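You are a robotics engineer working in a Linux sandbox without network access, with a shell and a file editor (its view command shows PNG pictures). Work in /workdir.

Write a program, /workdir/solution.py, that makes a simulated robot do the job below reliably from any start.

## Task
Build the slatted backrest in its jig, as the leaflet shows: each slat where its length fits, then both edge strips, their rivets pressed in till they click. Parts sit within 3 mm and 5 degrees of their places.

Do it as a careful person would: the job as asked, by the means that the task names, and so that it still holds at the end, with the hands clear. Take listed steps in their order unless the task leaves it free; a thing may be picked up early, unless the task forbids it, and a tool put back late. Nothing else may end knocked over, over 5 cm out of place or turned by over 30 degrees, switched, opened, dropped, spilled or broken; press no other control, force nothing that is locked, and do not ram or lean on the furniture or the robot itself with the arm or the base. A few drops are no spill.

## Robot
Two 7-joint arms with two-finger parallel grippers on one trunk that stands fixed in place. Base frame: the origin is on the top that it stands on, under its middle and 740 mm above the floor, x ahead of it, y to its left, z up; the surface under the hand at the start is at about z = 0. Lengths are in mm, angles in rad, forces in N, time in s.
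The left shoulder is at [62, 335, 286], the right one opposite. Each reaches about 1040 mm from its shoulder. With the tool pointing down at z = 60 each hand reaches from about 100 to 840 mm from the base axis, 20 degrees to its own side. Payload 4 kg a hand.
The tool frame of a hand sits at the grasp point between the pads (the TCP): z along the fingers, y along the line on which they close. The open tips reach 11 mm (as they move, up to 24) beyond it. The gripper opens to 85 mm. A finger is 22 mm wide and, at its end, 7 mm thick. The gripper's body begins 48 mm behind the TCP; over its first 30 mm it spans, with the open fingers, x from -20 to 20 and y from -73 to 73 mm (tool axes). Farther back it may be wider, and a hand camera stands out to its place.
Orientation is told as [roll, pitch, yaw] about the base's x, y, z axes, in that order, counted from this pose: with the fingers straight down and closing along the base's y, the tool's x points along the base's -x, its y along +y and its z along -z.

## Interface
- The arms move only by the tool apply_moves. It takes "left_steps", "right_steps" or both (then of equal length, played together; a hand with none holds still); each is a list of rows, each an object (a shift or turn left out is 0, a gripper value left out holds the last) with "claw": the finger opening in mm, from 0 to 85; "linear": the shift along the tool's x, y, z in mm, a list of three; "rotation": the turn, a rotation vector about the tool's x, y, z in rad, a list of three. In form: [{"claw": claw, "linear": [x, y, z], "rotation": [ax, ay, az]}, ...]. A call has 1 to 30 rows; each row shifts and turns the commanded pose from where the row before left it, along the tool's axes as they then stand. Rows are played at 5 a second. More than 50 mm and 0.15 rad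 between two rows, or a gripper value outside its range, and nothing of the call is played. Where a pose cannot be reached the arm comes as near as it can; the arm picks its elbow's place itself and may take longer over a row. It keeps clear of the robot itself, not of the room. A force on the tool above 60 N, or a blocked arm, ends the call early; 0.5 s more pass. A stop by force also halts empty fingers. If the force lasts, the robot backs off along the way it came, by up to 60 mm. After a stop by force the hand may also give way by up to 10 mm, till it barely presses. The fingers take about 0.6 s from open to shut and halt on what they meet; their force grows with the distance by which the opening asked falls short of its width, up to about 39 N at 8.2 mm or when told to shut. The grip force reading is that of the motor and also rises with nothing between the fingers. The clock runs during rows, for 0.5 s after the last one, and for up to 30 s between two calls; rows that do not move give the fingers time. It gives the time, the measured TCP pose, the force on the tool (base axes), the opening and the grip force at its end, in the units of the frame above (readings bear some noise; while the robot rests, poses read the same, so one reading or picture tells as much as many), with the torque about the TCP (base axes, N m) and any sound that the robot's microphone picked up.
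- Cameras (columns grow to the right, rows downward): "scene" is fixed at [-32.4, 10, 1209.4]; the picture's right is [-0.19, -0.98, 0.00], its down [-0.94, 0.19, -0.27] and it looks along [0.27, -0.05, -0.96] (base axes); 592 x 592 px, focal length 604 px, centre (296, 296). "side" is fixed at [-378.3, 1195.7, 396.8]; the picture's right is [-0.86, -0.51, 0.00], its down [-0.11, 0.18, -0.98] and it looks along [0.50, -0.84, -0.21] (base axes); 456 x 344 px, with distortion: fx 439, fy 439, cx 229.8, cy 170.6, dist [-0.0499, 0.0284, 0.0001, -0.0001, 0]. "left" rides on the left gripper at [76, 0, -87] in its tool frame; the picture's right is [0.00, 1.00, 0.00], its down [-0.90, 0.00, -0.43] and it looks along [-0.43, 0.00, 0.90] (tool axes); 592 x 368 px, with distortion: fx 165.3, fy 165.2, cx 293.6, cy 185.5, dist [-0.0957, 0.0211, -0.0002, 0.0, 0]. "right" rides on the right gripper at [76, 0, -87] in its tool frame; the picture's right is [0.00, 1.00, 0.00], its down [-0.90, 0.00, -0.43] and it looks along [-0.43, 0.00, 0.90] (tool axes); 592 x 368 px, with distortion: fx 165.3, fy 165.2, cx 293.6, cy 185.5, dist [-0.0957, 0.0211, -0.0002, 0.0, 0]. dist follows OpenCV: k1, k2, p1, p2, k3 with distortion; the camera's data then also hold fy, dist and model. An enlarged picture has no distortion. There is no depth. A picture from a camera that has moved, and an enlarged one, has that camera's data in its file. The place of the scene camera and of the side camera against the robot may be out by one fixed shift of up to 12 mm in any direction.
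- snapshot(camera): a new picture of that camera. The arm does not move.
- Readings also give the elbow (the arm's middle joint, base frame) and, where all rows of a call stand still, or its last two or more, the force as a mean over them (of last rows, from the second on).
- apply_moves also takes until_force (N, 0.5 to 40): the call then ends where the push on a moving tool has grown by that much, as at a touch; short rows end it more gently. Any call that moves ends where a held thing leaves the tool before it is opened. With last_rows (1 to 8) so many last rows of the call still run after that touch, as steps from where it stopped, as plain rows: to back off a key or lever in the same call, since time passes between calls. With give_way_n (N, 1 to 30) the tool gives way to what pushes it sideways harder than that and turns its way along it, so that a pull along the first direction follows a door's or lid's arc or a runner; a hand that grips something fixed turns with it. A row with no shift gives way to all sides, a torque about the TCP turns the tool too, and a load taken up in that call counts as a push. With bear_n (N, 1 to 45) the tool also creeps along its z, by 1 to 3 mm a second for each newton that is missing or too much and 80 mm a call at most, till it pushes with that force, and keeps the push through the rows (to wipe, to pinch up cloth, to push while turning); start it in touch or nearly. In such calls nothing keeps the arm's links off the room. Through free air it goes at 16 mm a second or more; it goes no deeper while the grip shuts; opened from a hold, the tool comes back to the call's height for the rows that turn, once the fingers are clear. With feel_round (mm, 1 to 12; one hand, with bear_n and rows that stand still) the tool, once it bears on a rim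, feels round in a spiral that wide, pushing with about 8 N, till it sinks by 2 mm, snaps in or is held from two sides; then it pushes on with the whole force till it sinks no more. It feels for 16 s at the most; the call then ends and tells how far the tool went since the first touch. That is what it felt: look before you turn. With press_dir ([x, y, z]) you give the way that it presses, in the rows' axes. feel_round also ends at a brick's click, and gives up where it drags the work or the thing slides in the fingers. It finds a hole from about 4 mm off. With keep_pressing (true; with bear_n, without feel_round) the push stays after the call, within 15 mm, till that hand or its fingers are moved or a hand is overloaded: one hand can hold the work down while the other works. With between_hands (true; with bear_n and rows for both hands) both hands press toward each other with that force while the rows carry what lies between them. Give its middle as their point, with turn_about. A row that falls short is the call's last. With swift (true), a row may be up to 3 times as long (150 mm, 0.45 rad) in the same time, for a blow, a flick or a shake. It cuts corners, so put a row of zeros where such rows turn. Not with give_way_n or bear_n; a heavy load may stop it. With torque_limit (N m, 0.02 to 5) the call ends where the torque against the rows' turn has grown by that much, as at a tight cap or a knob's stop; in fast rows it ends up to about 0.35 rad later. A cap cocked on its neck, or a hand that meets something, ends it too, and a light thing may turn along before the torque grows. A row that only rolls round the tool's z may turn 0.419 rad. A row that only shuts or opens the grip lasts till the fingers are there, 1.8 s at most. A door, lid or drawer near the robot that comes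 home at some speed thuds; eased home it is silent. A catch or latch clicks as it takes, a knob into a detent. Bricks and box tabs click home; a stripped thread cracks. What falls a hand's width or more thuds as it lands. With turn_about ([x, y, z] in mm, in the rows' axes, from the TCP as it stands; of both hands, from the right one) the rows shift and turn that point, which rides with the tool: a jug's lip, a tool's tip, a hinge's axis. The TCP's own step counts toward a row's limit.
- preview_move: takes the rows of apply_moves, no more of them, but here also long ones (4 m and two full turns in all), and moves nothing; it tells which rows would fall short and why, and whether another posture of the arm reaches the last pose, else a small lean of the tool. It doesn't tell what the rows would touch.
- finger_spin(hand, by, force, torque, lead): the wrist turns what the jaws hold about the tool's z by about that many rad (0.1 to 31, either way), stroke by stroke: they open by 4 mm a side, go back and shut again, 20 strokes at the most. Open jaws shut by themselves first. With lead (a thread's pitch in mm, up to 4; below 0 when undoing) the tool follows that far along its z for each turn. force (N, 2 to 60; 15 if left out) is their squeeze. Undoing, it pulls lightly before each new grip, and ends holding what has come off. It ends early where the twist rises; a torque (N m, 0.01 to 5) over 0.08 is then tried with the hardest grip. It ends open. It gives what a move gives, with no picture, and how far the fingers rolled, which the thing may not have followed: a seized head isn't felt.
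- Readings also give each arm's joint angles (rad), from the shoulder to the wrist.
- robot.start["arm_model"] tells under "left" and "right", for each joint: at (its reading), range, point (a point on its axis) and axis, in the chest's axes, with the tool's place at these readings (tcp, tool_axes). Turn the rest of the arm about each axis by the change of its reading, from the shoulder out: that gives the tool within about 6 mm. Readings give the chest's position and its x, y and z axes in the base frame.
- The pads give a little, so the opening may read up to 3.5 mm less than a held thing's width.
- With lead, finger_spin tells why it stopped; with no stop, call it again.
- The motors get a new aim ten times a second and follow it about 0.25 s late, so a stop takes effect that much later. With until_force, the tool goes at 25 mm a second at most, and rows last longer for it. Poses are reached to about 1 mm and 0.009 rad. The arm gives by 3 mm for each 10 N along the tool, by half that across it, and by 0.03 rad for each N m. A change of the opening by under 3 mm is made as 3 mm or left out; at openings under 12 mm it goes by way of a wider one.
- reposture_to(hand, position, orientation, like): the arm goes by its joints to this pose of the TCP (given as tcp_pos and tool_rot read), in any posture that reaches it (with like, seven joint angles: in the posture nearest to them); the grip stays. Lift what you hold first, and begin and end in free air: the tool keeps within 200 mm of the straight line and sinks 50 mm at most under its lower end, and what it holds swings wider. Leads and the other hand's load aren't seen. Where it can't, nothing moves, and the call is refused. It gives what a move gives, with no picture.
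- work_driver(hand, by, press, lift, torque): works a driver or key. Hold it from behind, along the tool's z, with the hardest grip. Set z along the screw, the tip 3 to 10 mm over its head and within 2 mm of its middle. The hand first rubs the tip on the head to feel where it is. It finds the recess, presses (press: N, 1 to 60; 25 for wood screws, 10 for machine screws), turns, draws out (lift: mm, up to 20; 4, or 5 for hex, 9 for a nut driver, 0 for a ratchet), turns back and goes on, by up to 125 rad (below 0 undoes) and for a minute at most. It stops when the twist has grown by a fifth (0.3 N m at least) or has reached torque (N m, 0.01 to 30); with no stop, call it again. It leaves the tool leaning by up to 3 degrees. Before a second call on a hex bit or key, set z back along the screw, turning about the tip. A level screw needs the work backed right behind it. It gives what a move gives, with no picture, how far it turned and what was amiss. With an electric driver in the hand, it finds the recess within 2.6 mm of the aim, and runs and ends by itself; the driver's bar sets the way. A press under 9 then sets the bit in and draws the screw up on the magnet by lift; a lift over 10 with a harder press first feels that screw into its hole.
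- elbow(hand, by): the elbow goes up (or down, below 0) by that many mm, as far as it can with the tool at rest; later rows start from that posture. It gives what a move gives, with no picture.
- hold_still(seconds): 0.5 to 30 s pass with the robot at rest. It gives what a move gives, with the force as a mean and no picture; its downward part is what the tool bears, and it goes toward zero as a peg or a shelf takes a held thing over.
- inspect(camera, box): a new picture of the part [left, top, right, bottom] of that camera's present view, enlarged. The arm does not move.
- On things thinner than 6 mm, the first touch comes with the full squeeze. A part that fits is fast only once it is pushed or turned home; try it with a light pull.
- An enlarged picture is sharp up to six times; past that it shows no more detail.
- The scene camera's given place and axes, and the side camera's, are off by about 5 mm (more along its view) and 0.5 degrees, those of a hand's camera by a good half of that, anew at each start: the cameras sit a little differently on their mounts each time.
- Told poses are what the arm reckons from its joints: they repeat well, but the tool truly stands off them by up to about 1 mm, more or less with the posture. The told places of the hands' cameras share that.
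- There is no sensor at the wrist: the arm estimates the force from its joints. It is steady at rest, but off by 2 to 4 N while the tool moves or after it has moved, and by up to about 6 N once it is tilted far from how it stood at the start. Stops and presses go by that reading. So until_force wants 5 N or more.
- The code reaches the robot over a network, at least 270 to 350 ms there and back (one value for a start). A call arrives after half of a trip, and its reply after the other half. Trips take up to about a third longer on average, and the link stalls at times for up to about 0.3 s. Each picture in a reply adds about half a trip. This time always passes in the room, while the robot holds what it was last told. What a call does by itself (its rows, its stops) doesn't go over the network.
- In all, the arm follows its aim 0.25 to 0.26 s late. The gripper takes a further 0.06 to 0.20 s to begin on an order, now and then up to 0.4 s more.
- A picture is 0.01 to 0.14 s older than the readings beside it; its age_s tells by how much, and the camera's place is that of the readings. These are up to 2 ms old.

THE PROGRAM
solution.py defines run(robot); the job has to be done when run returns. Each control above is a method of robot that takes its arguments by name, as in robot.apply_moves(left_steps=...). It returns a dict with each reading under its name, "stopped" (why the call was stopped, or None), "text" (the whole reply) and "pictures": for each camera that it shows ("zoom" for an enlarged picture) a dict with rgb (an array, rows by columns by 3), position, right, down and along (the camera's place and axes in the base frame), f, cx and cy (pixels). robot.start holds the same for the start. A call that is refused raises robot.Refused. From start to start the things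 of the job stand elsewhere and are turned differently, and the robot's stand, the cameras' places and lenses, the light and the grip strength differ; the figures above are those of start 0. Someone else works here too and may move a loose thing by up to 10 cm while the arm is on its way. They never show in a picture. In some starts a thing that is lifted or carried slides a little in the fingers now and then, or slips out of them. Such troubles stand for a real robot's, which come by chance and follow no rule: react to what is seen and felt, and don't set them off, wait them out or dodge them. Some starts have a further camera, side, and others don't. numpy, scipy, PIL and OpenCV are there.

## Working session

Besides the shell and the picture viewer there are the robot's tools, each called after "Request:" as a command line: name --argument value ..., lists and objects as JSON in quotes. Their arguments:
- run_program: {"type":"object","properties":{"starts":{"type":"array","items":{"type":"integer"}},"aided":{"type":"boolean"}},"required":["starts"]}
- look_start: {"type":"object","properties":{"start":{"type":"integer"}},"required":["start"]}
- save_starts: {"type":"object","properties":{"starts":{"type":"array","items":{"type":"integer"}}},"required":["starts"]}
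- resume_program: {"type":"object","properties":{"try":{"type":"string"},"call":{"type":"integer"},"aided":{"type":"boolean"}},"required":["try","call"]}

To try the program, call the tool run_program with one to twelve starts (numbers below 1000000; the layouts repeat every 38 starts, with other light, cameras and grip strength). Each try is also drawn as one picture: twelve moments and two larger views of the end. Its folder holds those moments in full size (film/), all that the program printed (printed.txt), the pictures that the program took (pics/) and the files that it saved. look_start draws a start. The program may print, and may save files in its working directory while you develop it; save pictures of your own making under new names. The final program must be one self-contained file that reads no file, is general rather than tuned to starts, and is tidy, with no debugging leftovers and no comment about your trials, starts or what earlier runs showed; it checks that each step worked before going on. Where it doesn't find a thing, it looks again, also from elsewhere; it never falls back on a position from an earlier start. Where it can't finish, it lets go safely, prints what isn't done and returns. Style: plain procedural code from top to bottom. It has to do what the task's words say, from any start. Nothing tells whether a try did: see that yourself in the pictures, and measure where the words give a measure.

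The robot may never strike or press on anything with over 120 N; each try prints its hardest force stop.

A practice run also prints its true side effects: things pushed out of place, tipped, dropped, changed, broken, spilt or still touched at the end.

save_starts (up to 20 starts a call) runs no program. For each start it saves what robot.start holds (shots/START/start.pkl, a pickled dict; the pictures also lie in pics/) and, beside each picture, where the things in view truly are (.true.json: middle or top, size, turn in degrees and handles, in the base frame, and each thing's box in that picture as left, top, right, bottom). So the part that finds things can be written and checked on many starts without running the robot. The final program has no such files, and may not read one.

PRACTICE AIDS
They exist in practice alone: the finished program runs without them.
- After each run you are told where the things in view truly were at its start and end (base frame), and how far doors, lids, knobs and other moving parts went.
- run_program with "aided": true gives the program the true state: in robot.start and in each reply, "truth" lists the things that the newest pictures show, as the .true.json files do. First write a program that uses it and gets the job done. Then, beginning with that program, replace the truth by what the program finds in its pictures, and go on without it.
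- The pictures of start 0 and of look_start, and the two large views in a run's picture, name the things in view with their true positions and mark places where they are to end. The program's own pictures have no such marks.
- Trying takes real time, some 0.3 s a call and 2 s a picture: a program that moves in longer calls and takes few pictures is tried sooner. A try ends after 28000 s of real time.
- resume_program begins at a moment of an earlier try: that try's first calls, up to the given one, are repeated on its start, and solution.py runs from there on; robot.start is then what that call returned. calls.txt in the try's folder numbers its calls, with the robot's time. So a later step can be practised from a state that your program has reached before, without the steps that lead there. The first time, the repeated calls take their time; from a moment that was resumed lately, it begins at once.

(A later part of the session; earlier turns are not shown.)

```bash
cd /workdir; cat src/e_grips.py src/f_seats.py
```

```text
# ---------------------------------------------------------------------------------- choosing grips

def seating_grips(thing):
    """Grips with which a part can go straight into its seat."""
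    shape, grips = thing.shape, []
    if shape is RIVET:
        # The head sits at the finger tips, and the shank slants out of them toward the camera.
        axis = thing.pose[:3, 0]
        for slant, offset, spare in itertools.product(np.radians((24, 28, 32, 36, 40)), (0, 2, 4, 6), (11, 7, 4)):
            lean = np.arccos(np.clip(-axis[2], -1, 1)) - slant
            if lean < 1.1:
                tool = tool_pose(thing.pose[:3, 3], heading_of(axis), lean) @ pose((offset, 0, 2.5 - tip_reach(shape.width)))
                cost = 0.3 * ((11 + offset) * np.sin(slant) - 4) + 4 * max(0, lean - 0.95)
                grips.append(SimpleNamespace(cost=cost + 3 / spare, tool=tool, opening=shape.width + spare))
    elif thing.pose[2, 2] > 0.9:
        # Only the thin finger tips fit between the slats, and beside a strip they come down on the rim.
        for side, lean, offset, less, spare in itertools.product((0, np.pi), (0, 0.15, -0.15, 0.3, -0.3),
                                                                 (12, 25, 0, 40, -15), (0, 1.5), (13, 8, 5)):
            if shape is STRIP:
                top, bite = STRIP_THICK, 5.5 - 11 * abs(lean) - less
            else:
                top = slat_top(shape.length, offset)
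                bite = 6.5 - 8 * abs(lean - slat_top(shape.length, offset + 1) + top) - less
            if bite > 3.5:
                tips = thing.pose @ pose(heading=side) @ tool_pose((offset, 0, top - bite), 0, lean)
                cost = abs(offset - 12) / 20 + 5 * abs(lean) + less
                grips.append(SimpleNamespace(cost=cost + 3 / spare, tool=tips @ pose((0, 0, -tip_reach(shape.width))),
                                             opening=shape.width + spare))
    return grips


def shifting_grips(thing):
    """Grips with which a part can at least be lifted and laid down elsewhere."""
    shape, along = thing.shape, heading_of(thing.pose[:3, 0])
    if shape is RIVET:
        # Best across its head; between the jig and the holder the fingers can only close along the gap.
        turns = np.r_[np.arange(16) * np.pi / 8, np.arange(4) * np.pi / 2 + heading_of(job.frame[:3, 0]) - along]
        lying = abs(thing.pose[2, 0]) < 0.8
        holds = [(lying * (1.5 * abs(np.sin(turn)) + abs(np.sin(2 * turn))), shape.points, turn) for turn in turns]
        offsets, spares, bites = np.arange(-9, 9.1, 1.5), (11, 7, 4), (5.5, 3.5, 2, 0.8)
    else:
        # A slat on its back is taken lightly by an end, so that it can be rolled with its arch on the table.
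        on_back = thing.pose[2, 2] < -0.5 and shape is not STRIP
        holds = [(abs(abs(piece[:, 0].mean()) - on_back * (shape.length / 2 - 15)) / 20, piece, turn)
                 for piece in shape.pieces[1::3] for turn in (0, np.pi)]
        offsets, spares, bites = (0, 5, -5), (24, 11, 7, 4), (12, 9, 5.5, 3.5, 2)[2 * on_back:]
    grips, care = [], 1 if is_measured(thing) else 4
    for cost, piece, turn in holds:
        points = apply(thing.pose, piece)
        across = points @ towards(along + turn + np.pi / 2)
        contact = (points[across < across.min() + 1.5].mean(0) + points[across > across.max() - 1.5].mean(0)) / 2
        width = np.ptp(across)
        for lean, bite in itertools.product((0, 0.3, -0.3, 0.55, -0.55), bites):
            tool = tool_pose(contact, along + turn, lean) @ pose((0, 0, bite - tip_reach(width)))
            grips += [SimpleNamespace(cost=cost + abs(lean) + abs(offset) / 10 + care * (4 / bite + 3 / spare),
                                      tool=moved(tool, offset * tool[:3, 0]), opening=width + spare)
                      for offset in offsets for spare in spares]
    return grips


def obstacles(skip=None):
    """Height maps for work close to things, each with the cost of being clear by no more than its margin."""
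    return SimpleNamespace(near=[(cost, height_map(margin, skip)) for cost, margin in ((0, 4), (0.6, 2), (1.5, 1))],
                           travel=travel_map())


def pose_cost(hand, tool, opening, load, maps):
    """The cost of lowering a hand into a pose from above, or None if that cannot be done."""
    points = apply(tool, hand_cloud(round(opening), 2))
    if headroom(points, maps.near[-1][1]) <= 1.2 or (joints := posture(hand, tool)) is None:
        return None
    if hover_over(hand, tool, moving_cloud(hand, opening, load), maps.travel) is None:
        return None
    tightness = next(cost for cost, heights in maps.near if headroom(points, heights) > 1.2)
    return tightness + strain(joints) + setbacks_at(hand, tool)


def best_seating(hand, load, seat, maps):
    """The best tool pose that has a held part over its seat; its goal is the part's pose in the frame."""
    options = []
    for turn in np.arange(24) * np.pi / 12 if seat.shape is RIVET else (0, np.pi):
        goal = pose(seat.local[:3, 3], turn) @ pose(-seat.local[:3, 3]) @ seat.local
        tool = job.frame @ moved(goal, (SHANK if seat.shape is RIVET else 14) * UP) @ inv(load.pose)
        # A rivet's tip shows best against the length of the strip.
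        cost = 0.4 * (1 + np.sign(goal[0, 3]) * -np.cos(heading_of(job.frame[:3, :3].T @ tool[:3, 0]))) * (seat.shape is RIVET)
        options.append(SimpleNamespace(cost=cost, hand=hand, tool=tool, goal=goal))
    return cheapest(options, lambda option, allowed: pose_cost(hand, option.tool, load.shape.width, load, maps))


def best_grip(thing, grips, maps, seat=None):
    """The best of some grips for either hand, or None. With a seat, the hand must get there as well."""
    def judge(grip, allowed):
        cost = pose_cost(grip.hand, grip.tool, grip.opening, None, maps)
        if cost is None or seat is None or cost >= allowed:
            return cost
        seating = best_seating(grip.hand, SimpleNamespace(shape=thing.shape, pose=inv(grip.tool) @ thing.pose), seat, maps)
        return None if seating is None else cost + seating.total

    return cheapest([SimpleNamespace(hand=hand, **vars(grip)) for grip in grips for hand in job.calibrated], judge)


def best_tipping(thing, maps):
    """The best way to tip over a bar that lies on its side on the open table, or None."""
    shape = thing.shape
    if shape is RIVET or abs(thing.pose[2, 1]) < 0.98:
        return None
    stroke = -unit(thing.pose[:3, 2] * [1, 1, 0]) * (shape.width + SLAT_THICK)
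    swept = apply(thing.pose, shape.points) + np.linspace(0, stroke, 4)[:, None]
    if swept[..., 2].min() > 4 or maps.near[0][1][cells(swept)].max() > TABLE:
        return None
    options = []
    for end, side in itertools.product((-1, 1), repeat=2):
        # The tips trail a little and so bear on the front edge alone; flat on top they would only drag the bar.
        corner = apply(thing.pose, [end * (shape.length / 2 - 10), 0, 0]) * [1, 1, 0] + shape.width * UP
        tool = tool_pose(corner, heading_of(side * stroke), -0.33 * side) @ pose((-2 * side, 0, -tip_reach(0)))
        options += [SimpleNamespace(cost=0, hand=hand, tool=tool, stroke=stroke) for hand in job.calibrated]

    def judge(push, allowed):
        costs = [pose_cost(push.hand, moved(push.tool, shift), 0, None, maps) for shift in (0, stroke - 12 * UP)]
        return None if None in costs else max(costs)

    return cheapest(options, judge)


# ----------------------------------------------------------------------------- taking and putting

def look_again(hand, thing):
    """Measure a part once more from right above it; gives the level move that it needs against its known pose."""
    if thing.shape is RIVET:
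        picture = photograph(hand, thing.pose[:3, 3] + ring(25, 4))
        fit = locate([picture], RIVET, thing.pose, (1.5, 1.5, 1.5, 1e-6, 0.05, 0.05), 3)
        # One picture hardly tells the distance, but the rivet's height is known.
        fit.pose[:3, 3] = ground_points(picture, project(picture, fit.pose[:3, 3]), thing.pose[2, 3])[0]
    else:
        pictures = [photograph(hand, bar_end(thing.shape, thing.pose, side)) for side in (-1, 1)]
        fit = locate(pictures, thing.shape, thing.pose, (2, 2, 0.7, 0.02, 0.005, 0.01), 4,
                     same_colour(thing.shape, job.placed + job.loose))
    if fit.share < 0.55 or fit.best_end < 0.3:
        raise Setback("the part does not lie where it was seen")
    turn = Rotation.from_matrix(fit.pose[:3, :3] @ thing.pose[:3, :3].T).as_rotvec()[2]
    return pose(fit.pose[:3, 3], turn) @ pose(-thing.pose[:3, 3])


def bar_end(shape, where, side):
    return apply(where, box(side * (shape.length / 2 + np.array([-35, 20])), (-24, 24), [0]))


def take(thing, grip):
    """Grip a part and lift it."""
    hand, arm = grip.hand, job.arm[grip.hand]
    job.attempt = grip
    lift_clear(hand)
    set_fingers(hand, grip.opening)
    travel(hand, hover_over(hand, grip.tool, moving_cloud(hand, grip.opening, None), travel_map()))
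    job.missed_at = middle_of(thing)
    forget(thing)
    tool = look_again(hand, thing) @ grip.tool if is_measured(thing) else grip.tool
    steer(hand, moved(tool, (arm.tool[2, 3] - tool[2, 3]) * UP))
    if lower(hand, arm.tool[2, 3] - tool[2, 3]):
        if arm.tool[2, 3] > tool[2, 3] + 2.5:
            raise Setback("the fingers came down on something")
        rise(hand, 2)  # The tips reach further as the fingers close.
    note(job.robot.apply_moves(**{hand + "_steps": [{"claw": 0.0}]}))
    if arm.opening < 3.5 or arm.squeeze < 10:
        raise Setback("the fingers found nothing")
    arm.load = SimpleNamespace(shape=thing.shape, pose=inv(grip.tool) @ thing.pose, width=arm.opening)
    job.missed_at = None
    lift_clear(hand)


def release(hand, spare):
    """Open the fingers just enough; gives the part that they held, which counts as a loose one again."""
    arm = job.arm[hand]
    part = SimpleNamespace(shape=arm.load.shape, pose=arm.tool @ arm.load.pose, share=1.0, ends=0.0)
    arm.load = None
    job.loose.append(part)
    note(job.robot.apply_moves(**{hand + "_steps": [{"claw": float(arm.opening + spare)}, {}]}))
    return part


def attitudes(hand):
    """The best ways to hold the hand while it lays its part on the table, with the TCP over the origin.

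    A slat on its back is rolled as far as there is room for, so that it falls on its side.
    """
    arm, ways = job.arm[hand], []
    shape = arm.load.shape
    on_back = shape.colour == "slat" and arm.load.pose[2, 2] > 0.7
    for roll in (0, 0.8, -0.8, 0.95, -0.95) if on_back else (0,):
        options = []
        for lean in np.arange(-12, 21) * 0.05:
            tool = pose(roll=roll) @ tool_pose((0, 0, 0), 0, lean)
            part = tool @ arm.load.pose
            heights = apply(part, shape.points)[:, 2]
            height = 0.6 - min(apply(tool, hand_cloud(round(arm.opening + 5), 99))[:, 2].min(), heights.min() + 1)
            pitch = np.arcsin(np.clip(-part[2, 0], -1, 1))
            cost = (5 * abs(pitch - RIVET_SLANT) if shape is RIVET else 80 * abs(pitch)) + 15 * on_back * (0.95 - abs(roll))
            cost += 0.1 * (heights.mean() + height) + 0.2 * (heights.min() + height) + 0.3 * abs(lean)
            options.append(SimpleNamespace(cost=cost, tool=moved(tool, height * UP), part=moved(part, height * UP)))
        ways += sorted(options, key=lambda option: option.cost)[:3 if shape is RIVET else 1]
    return ways


def cost_of_lying(shape, where, maps):
    """How hard it will be to go on with a part once it has settled from a pose."""
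    heading, _, roll = Rotation.from_matrix(where[:3, :3]).as_euler("ZYX")
    roll = round(2 * roll / np.pi) * np.pi / 2 * (shape is not RIVET)
    lying = SimpleNamespace(shape=shape, pose=on_table(shape, pose(where[:3, 3], heading, RIVET_SLANT * (shape is RIVET), roll)))
    grips = [grip for grip in seating_grips(lying) if grip.opening > shape.width + 10 and grip.cost < 2.4]
    step = best_grip(lying, grips, maps) or best_tipping(lying, maps)
    return 4 if step is None else step.total - step.cost


def drawn_back(tool):
    """A leaning hand's pose once it has drawn back on the level, which also helps a rolled slat over."""
    return moved(tool, tool[:3, 2] * [-35, -35, 0])


def set_down(hand):
    """Lay the part in the hand on a free spot, as well as can be for taking it again."""
    arm, maps = job.arm[hand], obstacles()
    shape, options = arm.load.shape, []
    free, roomy = (np.maximum(part_heights(margin), job.room_for_links) <= TABLE for margin in (20, 45))
    spots = box(np.arange(165, 750, 30), SHOULDER[hand][1] + np.arange(-540, 541, 30), [0])
    costs = (norm((spots - job.frame[:3, 3])[:, :2], axis=1) / 150 + norm((spots - arm.tool[:3, 3])[:, :2], axis=1) / 600
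             + sum(1.5 * (norm(spots - used, axis=1) < 60) for used in job.spots))
    for way, heading in itertools.product(attitudes(hand), np.arange(0, 2 * np.pi, np.pi / (6 if shape is RIVET else 12))):
        turn = pose(heading=heading)
        under = cells(spots[:, None] + apply(turn @ way.part, shape.points[::7]))
        options += [SimpleNamespace(cost=cost + way.cost + 1.5 * (not has_room), hand=hand, way=way, place=moved(turn, spot))
                    for spot, cost, fits, has_room in zip(spots, costs, free[under].all(1), roomy[under].all(1)) if fits]

    def judge(option, allowed):
        option.tool = option.place @ option.way.tool
        cost = pose_cost(hand, option.tool, arm.opening + 5, arm.load, maps)
        if cost is None or pose_cost(hand, drawn_back(option.tool), arm.opening + 5, None, maps) is None:
            return None
        for error in (0, -0.3, 0.3) if shape is RIVET else (0,):
            if cost < allowed:
                cost += cost_of_lying(shape, option.place @ pose(heading=error) @ option.way.part, maps)
        return cost

    job.attempt = spot = cheapest(options, judge)
    if spot is None:
        raise Setback("there is no free spot on the table")
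    travel(hand, hover_over(hand, spot.tool, moving_cloud(hand, arm.opening, arm.load), maps.travel))
    lower(hand, arm.tool[2, 3] - spot.tool[2, 3])
    job.spots.append(spot.place[:3, 3])
    part = release(hand, 5)
    if shape is not RIVET and part.pose[2, 2] < 0.9:
        job.missed_at = middle_of(part)
    slide(hand, drawn_back(arm.aim), 3)
    lift_clear(hand)


def tip_over(thing, push):
    """Roll a bar from its side onto its lower face: the shut finger tips bear on an end and draw it over."""
    hand, arm = push.hand, job.arm[push.hand]
    job.attempt = push
    lift_clear(hand)
    set_fingers(hand, 0)
    travel(hand, hover_over(hand, push.tool, moving_cloud(hand, 0, None), travel_map()))
    job.missed_at = middle_of(thing)
    forget(thing)
    lower(hand, arm.tool[2, 3] - push.tool[2, 3] - 2)
    slide(hand, arm.aim, rest=8, bear_n=8)
    slide(hand, moved(arm.aim, push.stroke), 1.0, bear_n=8)
    arm.aim = arm.tool
    rise(hand, 30, 6)
    lift_clear(hand)
# -------------------------------------------------------------------------------- slats and strips

def list_seats():
    """The seats of the slats, the strips and the rivets, each with its part's pose in the frame."""
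    def seat(name, shape, local):
        return SimpleNamespace(name=name, shape=shape, local=local, pose=job.frame @ local, clicked=False)

    slats = [seat(f"slat {k + 1}", SLATS[k], pose((POCKET_PITCH * (3 - k), 0, -POCKET_DEPTH), np.pi / 2)) for k in range(7)]
    strips = [seat(f"strip {k + 1}", STRIP, pose((first + second) / 2, heading_of(first - second)))
              for k, (first, second) in enumerate((HOLES[:2], HOLES[2:]))]
    rivets = [seat(f"rivet {k + 1}", RIVET, pose(hole + (STRIP_THICK + HEAD_THICK / 2) * UP, 0, np.pi / 2))
              for k, hole in enumerate(HOLES)]
    return slats, strips, rivets


def sight_bar(hand, shape, guess, goal):
    """Measure a bar and the frame in close pictures of the bar's ends and of those of its goal."""
    pictures = [photograph(hand, np.vstack([bar_end(shape, where, side) for where in (guess, job.frame @ goal)]))
                for side in (-1, 1)]
    roll = 0.02 if job.arm[hand].load is None else 0.002  # A part may slide between the pads, but not roll.
    bar = locate(pictures, shape, guess, (2, 1, 1.5, roll, 0.02, 0.01), 3)
    if bar.share < 0.72 or bar.best_end < 0.7:
        wide = photograph(hand, apply(guess, shape.points))
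        rough = locate([wide], shape, guess, (8, 2, 4, roll, 0.1, 0.02), 14)
        bar = max(bar, locate(pictures, shape, rough.pose, (2, 1, 1.5, roll, 0.02, 0.01), 3), key=quality)
    if bar.share < 0.5:
        raise Setback("the part is not seen where it should be")
    return bar.pose, sight_frame(pictures, job.placed + [bar])


def misfit(shape, where, goal):
    """How far a bar's ends lie from those of its goal, at the most: sideways or along, and above them."""
    ends = box((-shape.length / 2, shape.length / 2), [0], [0])
    errors = apply(where, ends) - apply(goal, ends[::int(np.sign(where[:3, 0] @ goal[:3, 0]) or 1)])
    return abs(errors[:, :2]).max(), errors[:, 2].max()


def is_seated(seat, where):
    """Whether a part with some pose in the frame lies in a seat; a rivet may still stand proud."""
    if seat.shape is RIVET:
        offset = (where - seat.local)[:3, 3]
        return norm(offset[:2]) < 4 and offset[2] < 11 and where[2, 0] < -0.93
    aside, above = misfit(seat.shape, where, seat.local)
    # A slat gets that low only in its pockets, while a strip lies freely within the rim.
    return where[2, 2] > 0.99 and (above < 4.5 and aside < 1.5 if seat.shape is STRIP else above < 2.8 and aside < 7)


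def line_up(hand, goal):
    """Steer the bar in the hand straight above its goal; gives how far off it was, and its height above it."""
    arm = job.arm[hand]
    bar, frame = sight_bar(hand, arm.load.shape, arm.tool @ arm.load.pose, goal)
    arm.load.pose, height = inv(arm.tool) @ bar, (inv(frame) @ bar - goal)[2, 3]
    steer(hand, frame @ moved(goal, height * UP) @ inv(arm.load.pose))
    return misfit(arm.load.shape, inv(frame) @ bar, goal)[0], height


def lay_bar(hand, seat, goal):
    """Lower the bar in the hand into its seat, let go of it and check how it lies."""
    arm, shape = job.arm[hand], seat.shape
    _, height = line_up(hand, goal)
    lower(hand, height - (FRAME_RIM if shape is STRIP else POCKET_DEPTH) - 3)
    for shift in [(0, 0, 0), (0, 0, 0), *ring(0.9, 4)]:
        for _ in range(3):
            aside, height = line_up(hand, moved(goal, shift))
            if aside < 1.2:
                break
        above = arm.aim
        touch(hand, height + 5)
        bar, frame = sight_bar(hand, shape, arm.tool @ arm.load.pose, goal)
        arm.load.pose = inv(arm.tool) @ bar
        if is_seated(seat, inv(frame) @ bar):
            break
        slide(hand, moved(above, max(0, arm.aim[2, 3] + 4 - above[2, 3]) * UP))
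    else:
        job.missed_at = seat.pose[:3, 3]
        raise Setback("the part does not go into its seat")
    part = release(hand, 4 if shape is STRIP else 2.5)
    rise(hand, 15, 5)
    part.pose, frame = sight_bar(hand, shape, part.pose, goal)
    if not is_seated(seat, inv(frame) @ part.pose):
        raise Setback("the part does not lie in its seat")
    forget(part)


# ------------------------------------------------------------------------------------------ rivets

def sight_rivet(hand, seat):
    """Measure the rivet in the hand and its hole in one picture; gives the picture and the hole's middle."""
    arm = job.arm[hand]
    strip = min((thing for thing in job.placed if thing.shape is STRIP),
                key=lambda thing: norm(thing.pose[:3, 3] - seat.pose[:3, 3]))
    hole = apply(strip.pose, [np.sign(apply(inv(strip.pose), seat.pose[:3, 3])[0]) * STRIP_HOLE, 0, STRIP_THICK])
    guess = arm.tool @ arm.load.pose
    picture = photograph(hand, np.vstack([apply(guess, RIVET.points), hole + ring(15, 8)]))
    picture.open |= silhouette(picture, RIVET.pieces[1:], guess, 12)
    fits = []
    for slant in (0, 0.25, -0.25, 0.5, -0.5):
        slid = arm.tool @ pose(arm.load.pose[:3, 3], 0, slant) @ pose(-arm.load.pose[:3, 3]) @ arm.load.pose
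        fits.append(locate([picture], RIVET, slid, (1.5, 1.5, 1.5, 1e-6, 0.1, 0.1), 3))
        if fits[-1].share > 0.75:
            break
    rivet = max(fits, key=lambda fit: fit.share)
    if rivet.share < 0.5:
        raise Setback("the rivet does not sit in the fingers as it should")
    arm.load.pose = inv(arm.tool) @ rivet.pose
    seen = locate([picture], STRIP, strip.pose, (1.5, 1.5, 0.01, 0.002, 0.002, 0.005), 3, [rivet])
    return picture, apply(seen.pose @ inv(strip.pose), hole)


def insert_rivet(hand, seat):
    """Stand the rivet in the hand in its hole. A touch beside the hole shows where its tip truly is."""
    arm, tip = job.arm[hand], np.array([HEAD_THICK / 2 + SHANK, 0, 0])
    for height in (15, 6):
        _, hole = sight_rivet(hand, seat)
        rivet = arm.tool @ arm.load.pose
        beside = 7 * unit(arm.tool[:3, 1] * [1, 1, 0])
        beside *= np.sign(beside @ (job.frame[:3, 3] - hole))
        upright = nudge(np.r_[0, 0, 0, np.cross(rivet[:3, 0], -UP)])
        steer(hand, pose(hole + beside + height * UP) @ upright @ pose(-apply(rivet, tip)) @ arm.tool)
    if not touch(hand, 12):
        raise Setback("the rivet's tip does not find the strip")
    surface = arm.tool[2, 3]
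    for _ in range(4):
        picture, hole = sight_rivet(hand, seat)
        standing = ground_points(picture, project(picture, apply(arm.tool @ arm.load.pose, tip)), hole[2])[0]
        target = moved(arm.tool, hole - standing + 2.5 * UP)
        rise(hand, 2.5)
        steer(hand, target)
        touch(hand, 2.5 + 12)
        if surface - arm.tool[2, 3] > 4.5:
            break
    else:
        raise Setback("the rivet does not go into its hole")
    part = release(hand, 8)
    part.pose = pose(hole + 5.5 * UP, 0, np.pi / 2)
    slide(hand, moved(arm.aim, 10 * UP - 15 * arm.aim[:3, 2]), 6)
    lift_clear(hand)
    if fit_in_hole([photograph(hand, hole + ring(25, 4))], hole).share < 0.8:
        raise Setback("the rivet does not stand in its hole")
    forget(part)


def press_rivet(seat):
    """Push a rivet that stands in its hole home with the shut finger tips, till it clicks."""
    top = seat.pose[:3, 3] + (HEAD_THICK / 2 + DOME) * UP
    options = [SimpleNamespace(cost=4 * abs(lean), hand=hand, tool=tool_pose(top, heading, lean) @ pose((0, 0, -tip_reach(0))))
               for hand in job.calibrated for heading in np.arange(16) * np.pi / 8 for lean in (0, 0.18, -0.18, 0.36, -0.36)]
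    maps = obstacles(seat)
    job.attempt = push = cheapest(options, lambda option, allowed: pose_cost(option.hand, option.tool, 0, None, maps))
    if push is None:
        raise Setback("no hand reaches the rivet")
    hand, arm = push.hand, job.arm[push.hand]
    lift_clear(hand)
    set_fingers(hand, 0)
    travel(hand, hover_over(hand, push.tool, moving_cloud(hand, 0, None), maps.travel))
    clicks = job.clicks
    lower(hand, arm.tool[2, 3] - push.tool[2, 3] - 12)
    idle = note(job.robot.hold_still(seconds=0.5))[hand + "_contact_force"][2]
    touch(hand, 16)
    for _ in range(16):
        if job.clicks > clicks or arm.force[2] - idle > 49:
            break
        slide(hand, moved(arm.aim, -2.5 * UP), rest=1)
    slide(hand, moved(arm.aim, (arm.tool[2, 3] - arm.aim[2, 3] + 15) * UP), 6)
    if job.clicks == clicks:
        raise Setback("the rivet did not click")
    seat.clicked = True
```

```bash
cd /workdir; cat src/z_run.py; cat dev/hooks.py; cat dev/l.sh dev/g.py; ls runs/042_start62 | head -30
```

```text
# ---------------------------------------------------------------------------------------- the job

def begin(robot):
    """Raise both hands, map the table, find the frame, calibrate the cameras and list the parts."""
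    vars(job).update(robot=robot, arm={hand: SimpleNamespace(load=None) for hand in HANDS}, camera={}, table_tone={},
                     mount={hand: np.eye(4) for hand in HANDS}, calibrated=[], frame=None, jig={}, loose=[], placed=[],
                     attempt=None, setbacks=[], missed_at=None, blanks=[], spots=[], parking=False, clicks=0,
                     stands=list(SHOULDER.values()), table=np.zeros((MAP_SIZE[1] // 4, MAP_SIZE[0] // 4), np.uint8),
                     tops=TALL, gauged=[])
    note(robot.start)
    pictures = []
    for hand in HANDS:
        arm = job.arm[hand]
        arm.aim = arm.tool
        job.camera[hand] = inv(arm.tool) @ told_pose(robot.start["pictures"][hand])
        job.stands.append(arm.tool[:3, 3])
        rise(hand, max(0, 340 - arm.tool[2, 3]), 30)
        pictures.append(photograph(hand))
    map_room(pictures)
    job.frame = find_frame(pictures)
    pictures = []
    for x in (330, 440):
        pictures += scan_table(x, 427)
        job.frame = find_frame(pictures)
        if job.frame is not None:
            break
    else:
        raise Setback("the frame is nowhere to be seen")
    find_parts(pictures)
    map_room([])
    for hand in HANDS[::-1] * 2:
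        if hand not in job.calibrated and norm((job.frame[:3, 3] - SHOULDER[hand])[:2]) < 720:
            with contextlib.suppress(Setback):
                calibrate(hand)
    if not job.calibrated:
        raise Setback("no camera could be calibrated")
    job.loose = []
    find_parts(pictures)
    map_room([])


def reposition(thing, maps):
    """Tip a part over or move it, so that it can be gripped for its seat."""
    if push := best_tipping(thing, maps):
        tip_over(thing, push)
    elif grip := best_grip(thing, shifting_grips(thing), maps):
        take(thing, grip)
        set_down(grip.hand)
    elif all(norm(middle_of(thing) - place) > 60 for place in job.gauged):
        job.gauged.append(middle_of(thing))
        gauge_obstacles(middle_of(thing))
    else:
        thing.ends = 0.0
        job.blanks.append(thing)
        raise Setback("no hand gets a grip on the part")


def fill_seat(seat):
    """Fetch a part for a seat. Put it in, or first bring it into a better position."""
    seat.pose = job.frame @ seat.local
    thing = min(search(seat.shape), key=lambda thing: (thing.shape is not seat.shape,
                                                       norm(middle_of(thing) - seat.pose[:3, 3]) - 300 * thing.share))
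    on_frame = norm((middle_of(thing) - job.frame[:3, 3])[:2]) < 150
    if not is_sure(thing) or (thing.shape is not RIVET and (thing.pose[2, 2] < 0.99 or on_frame)):
        thing = examine(thing)
    if thing.shape is not seat.shape and is_measured(thing):
        job.blanks.append(thing)
        raise Setback("it is another slat")
    if thing.shape is seat.shape and thing.share > 0.6 and is_seated(seat, inv(job.frame) @ thing.pose):
        forget(thing)
        job.placed.append(seat)
        return
    maps = obstacles(thing)
    grip = best_grip(thing, seating_grips(thing), maps, seat) if is_measured(thing) else None
    if grip is None or grip.total > 6:
        reposition(thing, maps)
        return
    take(thing, grip)
    hand, load = grip.hand, job.arm[grip.hand].load
    job.attempt = seating = best_seating(hand, load, seat, maps)
    travel(hand, hover_over(hand, seating.tool, moving_cloud(hand, load.shape.width, load), maps.travel))
    if seat.shape is RIVET:
        insert_rivet(hand, seat)
    else:
        lay_bar(hand, seat, seating.goal)
    seat.pose = job.frame @ seat.local
    job.placed.append(seat)


def review(seats):
    """Look over bars that were put in their seats; those that are seen there no longer count as missing."""
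    pictures = look_twice(apply(job.frame, ring(60, 4)), 300, apply(job.frame, frame_outline(-10, 0)))
    frame = sight_frame(pictures, job.placed)
    for seat in seats:
        fit = locate(pictures, seat.shape, frame @ seat.local, (2, 2, 2, 0.02, 0.01, 0.01), 3)
        aside, above = misfit(seat.shape, inv(frame) @ fit.pose, seat.local)
        if fit.share < 0.5 or aside > 2.5 or above > 4:
            job.placed = [other for other in job.placed if other is not seat]
            job.missed_at = seat.pose[:3, 3]


def recover():
    """After a setback: remember the pose that failed, lay down what is held and lift the hands."""
    for hand in HANDS * 3:
        if job.attempt is not None:
            job.setbacks.append(job.attempt)
            job.attempt = None
        with contextlib.suppress(Setback):
            lift_clear(hand)
            if job.arm[hand].load is not None:
                set_down(hand)


def work_through(seats, is_done, step):
    """Repeat a step on the first seat that is not done, with a limited number of tries for each."""
    for seat in seats:
        trouble = "the part could not be gripped well"
        for _ in range(18):
            if is_done(seat):
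                break
            job.attempt = None
            try:
                step(seat)
            except Setback as setback:
                trouble = setback
                recover()
        if not is_done(seat):
            raise Setback(f"{seat.name}: {trouble}")


def is_filled(seat):
    return any(thing is seat for thing in job.placed)


def lay_all(seats):
    """Put bars in their seats, and go on only once they are all seen to lie there."""
    for _ in range(3):
        work_through(seats, is_filled, fill_seat)
        with contextlib.suppress(Setback):
            review(seats)
        if all(map(is_filled, seats)):
            job.loose = [thing for thing in job.loose if thing.shape.colour != seats[0].shape.colour]
            return
    raise Setback("the parts do not stay in their seats")


def stand_clear(hand):
    """Lay down on the spot what the hand may still hold, and raise it well above the work."""
    arm = job.arm[hand]
    with contextlib.suppress(Setback):
        if arm.load is not None:
            lower(hand, arm.tool[2, 3])
            release(hand, 8)
    lift_clear(hand)
    if arm.tool[2, 3] < 200:
        rise(hand, 80)


def run(robot):
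    slats = strips = rivets = []
    try:
        begin(robot)
        slats, strips, rivets = list_seats()
        lay_all(slats)
        lay_all(strips)
        work_through(rivets, is_filled, fill_seat)
        job.loose = []
        work_through(rivets, lambda seat: seat.clicked, press_rivet)
        print("The backrest is built.")
    except (Setback, robot.Refused) as setback:
        undone = [seat.name for seat in slats + strips if not is_filled(seat)] + [seat.name for seat in rivets if not seat.clicked]
        print(f"The backrest is not finished ({setback}). Not done: {', '.join(undone) or 'all of it'}.")
    for hand in HANDS:
        stand_clear(hand)
# ---- development hooks (not part of the final program)
import pickle as _pk, time as _time
np.set_printoptions(precision=2, suppress=True, linewidth=190)
_log = open('log.txt', 'a'); _n = [0]
def log(*a):
    print(*a, file=_log, flush=True)
def desc(T): return np.r_[T[:3, 3], np.degrees(Rotation.from_matrix(T[:3, :3]).as_euler('ZYX'))]
_develop = develop
def develop(hand, shot, tool, opening):
    p = _develop(hand, shot, tool, opening); p.n = _n[0]; _n[0] += 1
    ok, jpg = cv2.imencode('.png', shot['rgb'][..., ::-1])
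    _pk.dump(dict({k: v for k, v in shot.items() if k != 'rgb'}, png=jpg, hand=hand, tool=tool, opening=opening, mount=job.mount[hand],
                  tone=job.table_tone[hand], cal=hand in job.calibrated), open(f'p{p.n:03d}.pkl', 'wb'))
    return p
_note = note
def note(reply):
    _note(reply); job.now = reply.get('time_s', getattr(job, 'now', 0))
    extra = [l for l in reply.get('text', '').split('\n') if l and not l.startswith(('stops so far', 'left_', 'right_', 'chest', 'time', 'right joints', 'left joints', 'zoom'))]
    if extra and 'zoom' not in reply.get('pictures', {}): log('   reply', job.now, extra)
    return reply
def _wrap(name, after=None):
    f = globals()[name]
    def g(*a, **k):
        t = _time.process_time()
        try: r = f(*a, **k)
        except Setback as e:
            log('!!', name, 'Setback:', e, 'pic', _n[0], 't', job.now); raise
        if after: after(r, _time.process_time() - t, *a, **k)
        return r
    globals()[name] = g
def _name(sh): return 'rivet' if sh is RIVET else 'strip' if sh is STRIP else 'frame' if sh is FRAME else f'slat{[s is sh for s in SLATS].index(True)}'
def _parts(r, t, *a, **k):
    for x in job.loose: log('  part', _name(x.shape), desc(x.pose), round(getattr(x, 'share', -1), 2), round(getattr(x, 'ends', -1), 2))
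    _save()
def _save():
    cv2.imwrite('room.png', np.clip(np.maximum(height_map(0), 0)[::2, ::2] ** 0.5 * 12, 0, 255).astype(np.uint8))
    _pk.dump(dict(table=job.table, stands=job.stands, frame=job.frame, mount=job.mount, tone=job.table_tone, camera=job.camera, calibrated=job.calibrated,
                  loose=[(_name(x.shape), x.pose) for x in job.loose], placed=[(_name(x.shape), x.pose) for x in job.placed],
                  lens={h: {k: v for k, v in job.robot.start['pictures'][h].items()} for h in HANDS}), open(f'state{_n[0]:03d}.pkl', 'wb'))
_wrap('find_parts', _parts)
_wrap('find_frame', lambda r, t, *a: log('frame', None if r is None else desc(r), round(t, 1)))
_wrap('calibrate', lambda r, t, h: log('calibrated', h, desc(job.mount[h]), 'frame', desc(job.frame)))
_wrap('look', lambda r, t, *a, **k: log(' look', r.hand, 'pic', r.n, desc(r.tool), job.arm[r.hand].joints, 'cpu', round(t, 1), 't', job.now))
_wrap('plan', lambda r, t, h, *a: (r is None or len(r) > 1 or t > 1) and log('  plan', h, r and [desc(x[0]).round() for x in r], round(t, 1)))
_wrap('travel')
def _fmt(o): return None if o is None else f"{o.hand} cost {o.cost:.1f}/{o.total:.1f} {desc(o.tool)} open {getattr(o,'opening',0):.0f}"
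_locate = locate
def locate(pictures, shape, guess, spread, reach, hidden_by=()):
    r = _locate(pictures, shape, guess, spread, reach, hidden_by)
    _fits.append(([p.n for p in pictures], _name(shape), guess, r.pose, r.share, r.ends))
    if getattr(job, 'verbose', 0) and shape is not FRAME: log('    fit', _name(shape), 'pics', [p.n for p in pictures], desc(r.pose), 'moved', desc(inv(guess) @ r.pose), f'{r.share:.2f}/{r.ends:.2f}')
    return r
_fits = []
def _verbose(name, level):
    f = globals()[name]
    def g(*a, **k):
        old, job.verbose = getattr(job, 'verbose', 0), level
        try: return f(*a, **k)
        finally: job.verbose = old
    globals()[name] = g
for _f in ('review', 'look_again', 'sight_bar', 'sight_rivet', 'insert_rivet'): _verbose(_f, 1)
_wrap('examine', lambda r, t, x: log('examined', _name(r.shape), desc(r.pose), f'{r.share:.2f}/{r.ends:.2f}', 'cpu', round(t, 1)))
_wrap('take', lambda r, t, x, g: log('took', _name(x.shape), _fmt(g), 'width', job.arm[g.hand].opening, job.arm[g.hand].squeeze, 't', job.now))
_wrap('set_down', lambda r, t, h: log('set down', _fmt(job.attempt), desc(job.loose[-1].pose), 'cpu', round(t, 1), 't', job.now))
_wrap('misfit', lambda r, t, sh, a, b: log('   misfit', np.array(r), desc(inv(b) @ a)))
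_wrap('touch', lambda r, t, h, d: log('   touch', r, job.arm[h].tool[:3, 3], job.arm[h].force))
_wrap('press_rivet', lambda r, t, s: log('pressed', s.name, _fmt(job.attempt), 't', job.now))
_wrap('review', lambda r, t, s: log('reviewed', [x.name for x in s if not is_filled(x)]))
_wrap('sight_frame', lambda r, t, *a: log('   frame', desc(r), round(t, 1)))
_press = press_rivet
def press_rivet(seat):
    log('== press', seat.name, 'pic', _n[0], 'call', _calls[0], 't', job.now); _snap()
    try: _press(seat)
    except Setback as e:
        log('!!!!', seat.name, e); _events.append(f'press {seat.name}: {e}')
        if sum(e.startswith('press') for e in _events) > 5: raise _Abort()
        raise
_fill = fill_seat
def fill_seat(seat):
    if sum(e.startswith(seat.name) for e in _events) >= 7 or _calls[0] > 1300: raise _Abort()
    log('==', seat.name, 'pic', _n[0], 'call', _calls[0], 't', job.now); _snap()
    try: _fill(seat)
    except Setback as e:
        log('!!!!', seat.name, e, 'pic', _n[0], 't', job.now); _events.append(f'{seat.name}: {e}'); raise
_events = []; _calls = [0]
class _Abort(Exception): pass
def _snap():
    _save(); _pk.dump(_fits, open('fits.pkl', 'wb'))
    d = {k: v for k, v in vars(job).items() if k not in ('robot', 'room', 'room_for_links', 'attempt', 'loose', 'placed', 'setbacks', 'blanks')}
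    d.update(blanks=[dict(vars(x), shape=_name(x.shape)) for x in job.blanks], loose=[dict(vars(x), shape=_name(x.shape)) for x in job.loose], placed=[x.name for x in job.placed],
             setbacks=[SimpleNamespace(hand=x.hand, tool=x.tool) for x in job.setbacks], lens=job.robot.start['pictures'], n=_n[0])
    _pk.dump(d, open(f'job{_calls[0]:04d}.pkl', 'wb'))
class _Count:
    def __init__(s, r): s.__dict__['r'] = r
    def __getattr__(s, k):
        v = getattr(s.r, k)
        if k in ('start', 'Refused'): return v
        def g(*a, **kw):
            _calls[0] += 1
            try: return v(*a, **kw)
            except s.r.Refused as e: log('   refused', k, str(e)[:200]); raise
        return g
_run = run
def run(robot):
    t = _time.time()
    try: _run(_Count(robot))
    except _Abort: print('ABORTED')
    finally:
        _snap(); print('events', '; '.join(e.replace('the part ', '').replace(' out of the fingers', '')[:40] for e in _events), 'clicks', job.clicks, round(_time.time() - t), 's real', round(_time.process_time()), 'cpu')
_wrap('tip_over', lambda r, t, x, p: log('tipped', desc(x.pose), _fmt(p), 't', job.now))
_wrap('gauge_obstacles', lambda r, t, p: log('gauged', p, 't', job.now))
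_slide = slide
def slide(hand, target, step=15.0, rest=0, **options):
    r = _slide(hand, target, step, rest, **options)
    if 'bear_n' in options: log('   bear', job.arm[hand].tool[:3, 3], job.arm[hand].force)
    return r
#!/bin/bash
# l.sh RUN FROM_PATTERN N : compact log
awk -v p="$2" '$0 ~ p {f=1} f' /workdir/runs/$1/log.txt | grep -v "${4:-^ look\|changed by as much\|^   frame}" | sed 's/moved \[[^]]*\]//; s/array//g; s/  */ /g' | cut -c1-170 | head -${3:-40}
exec(open('/workdir/dev/off.py').read())
# python dev/g.py RUN:pics ... : best logged fit of each shape on the pictures
L=[]
for arg in sys.argv[1:]:
    run,rest=arg.split(':'); F=pickle.load(open(rundir(run)+'/fits.pkl','rb'))
    for a in rest.split(','):
        for n in range(int(a.split('-')[0]),int(a.split('-')[-1])+1):
            best={}
            for ps,name,g,T,sh,e in F:
                k=name[:4]
                if n in ps and (k not in best or sh+0.3*e>=best[k][0]): best[k]=(sh+0.3*e,name,T,sh,e)
            print(run,n,[(b[1],desc(b[2]).round(1).tolist(),round(b[3],2),round(b[4],2)) for b in best.values() if b[1]!='frame'])
            L.append(overlay(pic(run,n),[(FRAME if b[1]=='frame' else shape_named(b[1]),b[2]) for b in best.values()]))
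show(L,2 if len(L)<=4 else 3,k=1 if len(L)<=6 else 0.85)
calls.txt
film
film.png
fits.pkl
job0036.pkl
job0066.pkl
job0095.pkl
job0126.pkl
job0158.pkl
job0189.pkl
job0217.pkl
job0251.pkl
job0279.pkl
job0294.pkl
job0336.pkl
job0355.pkl
job0389.pkl
job0407.pkl
job0429.pkl
job0434.pkl
job0468.pkl
job0479.pkl
job0494.pkl
job0518.pkl
job0555.pkl
job0574.pkl
job0584.pkl
job0651.pkl
job0705.pkl
job0757.pkl
```

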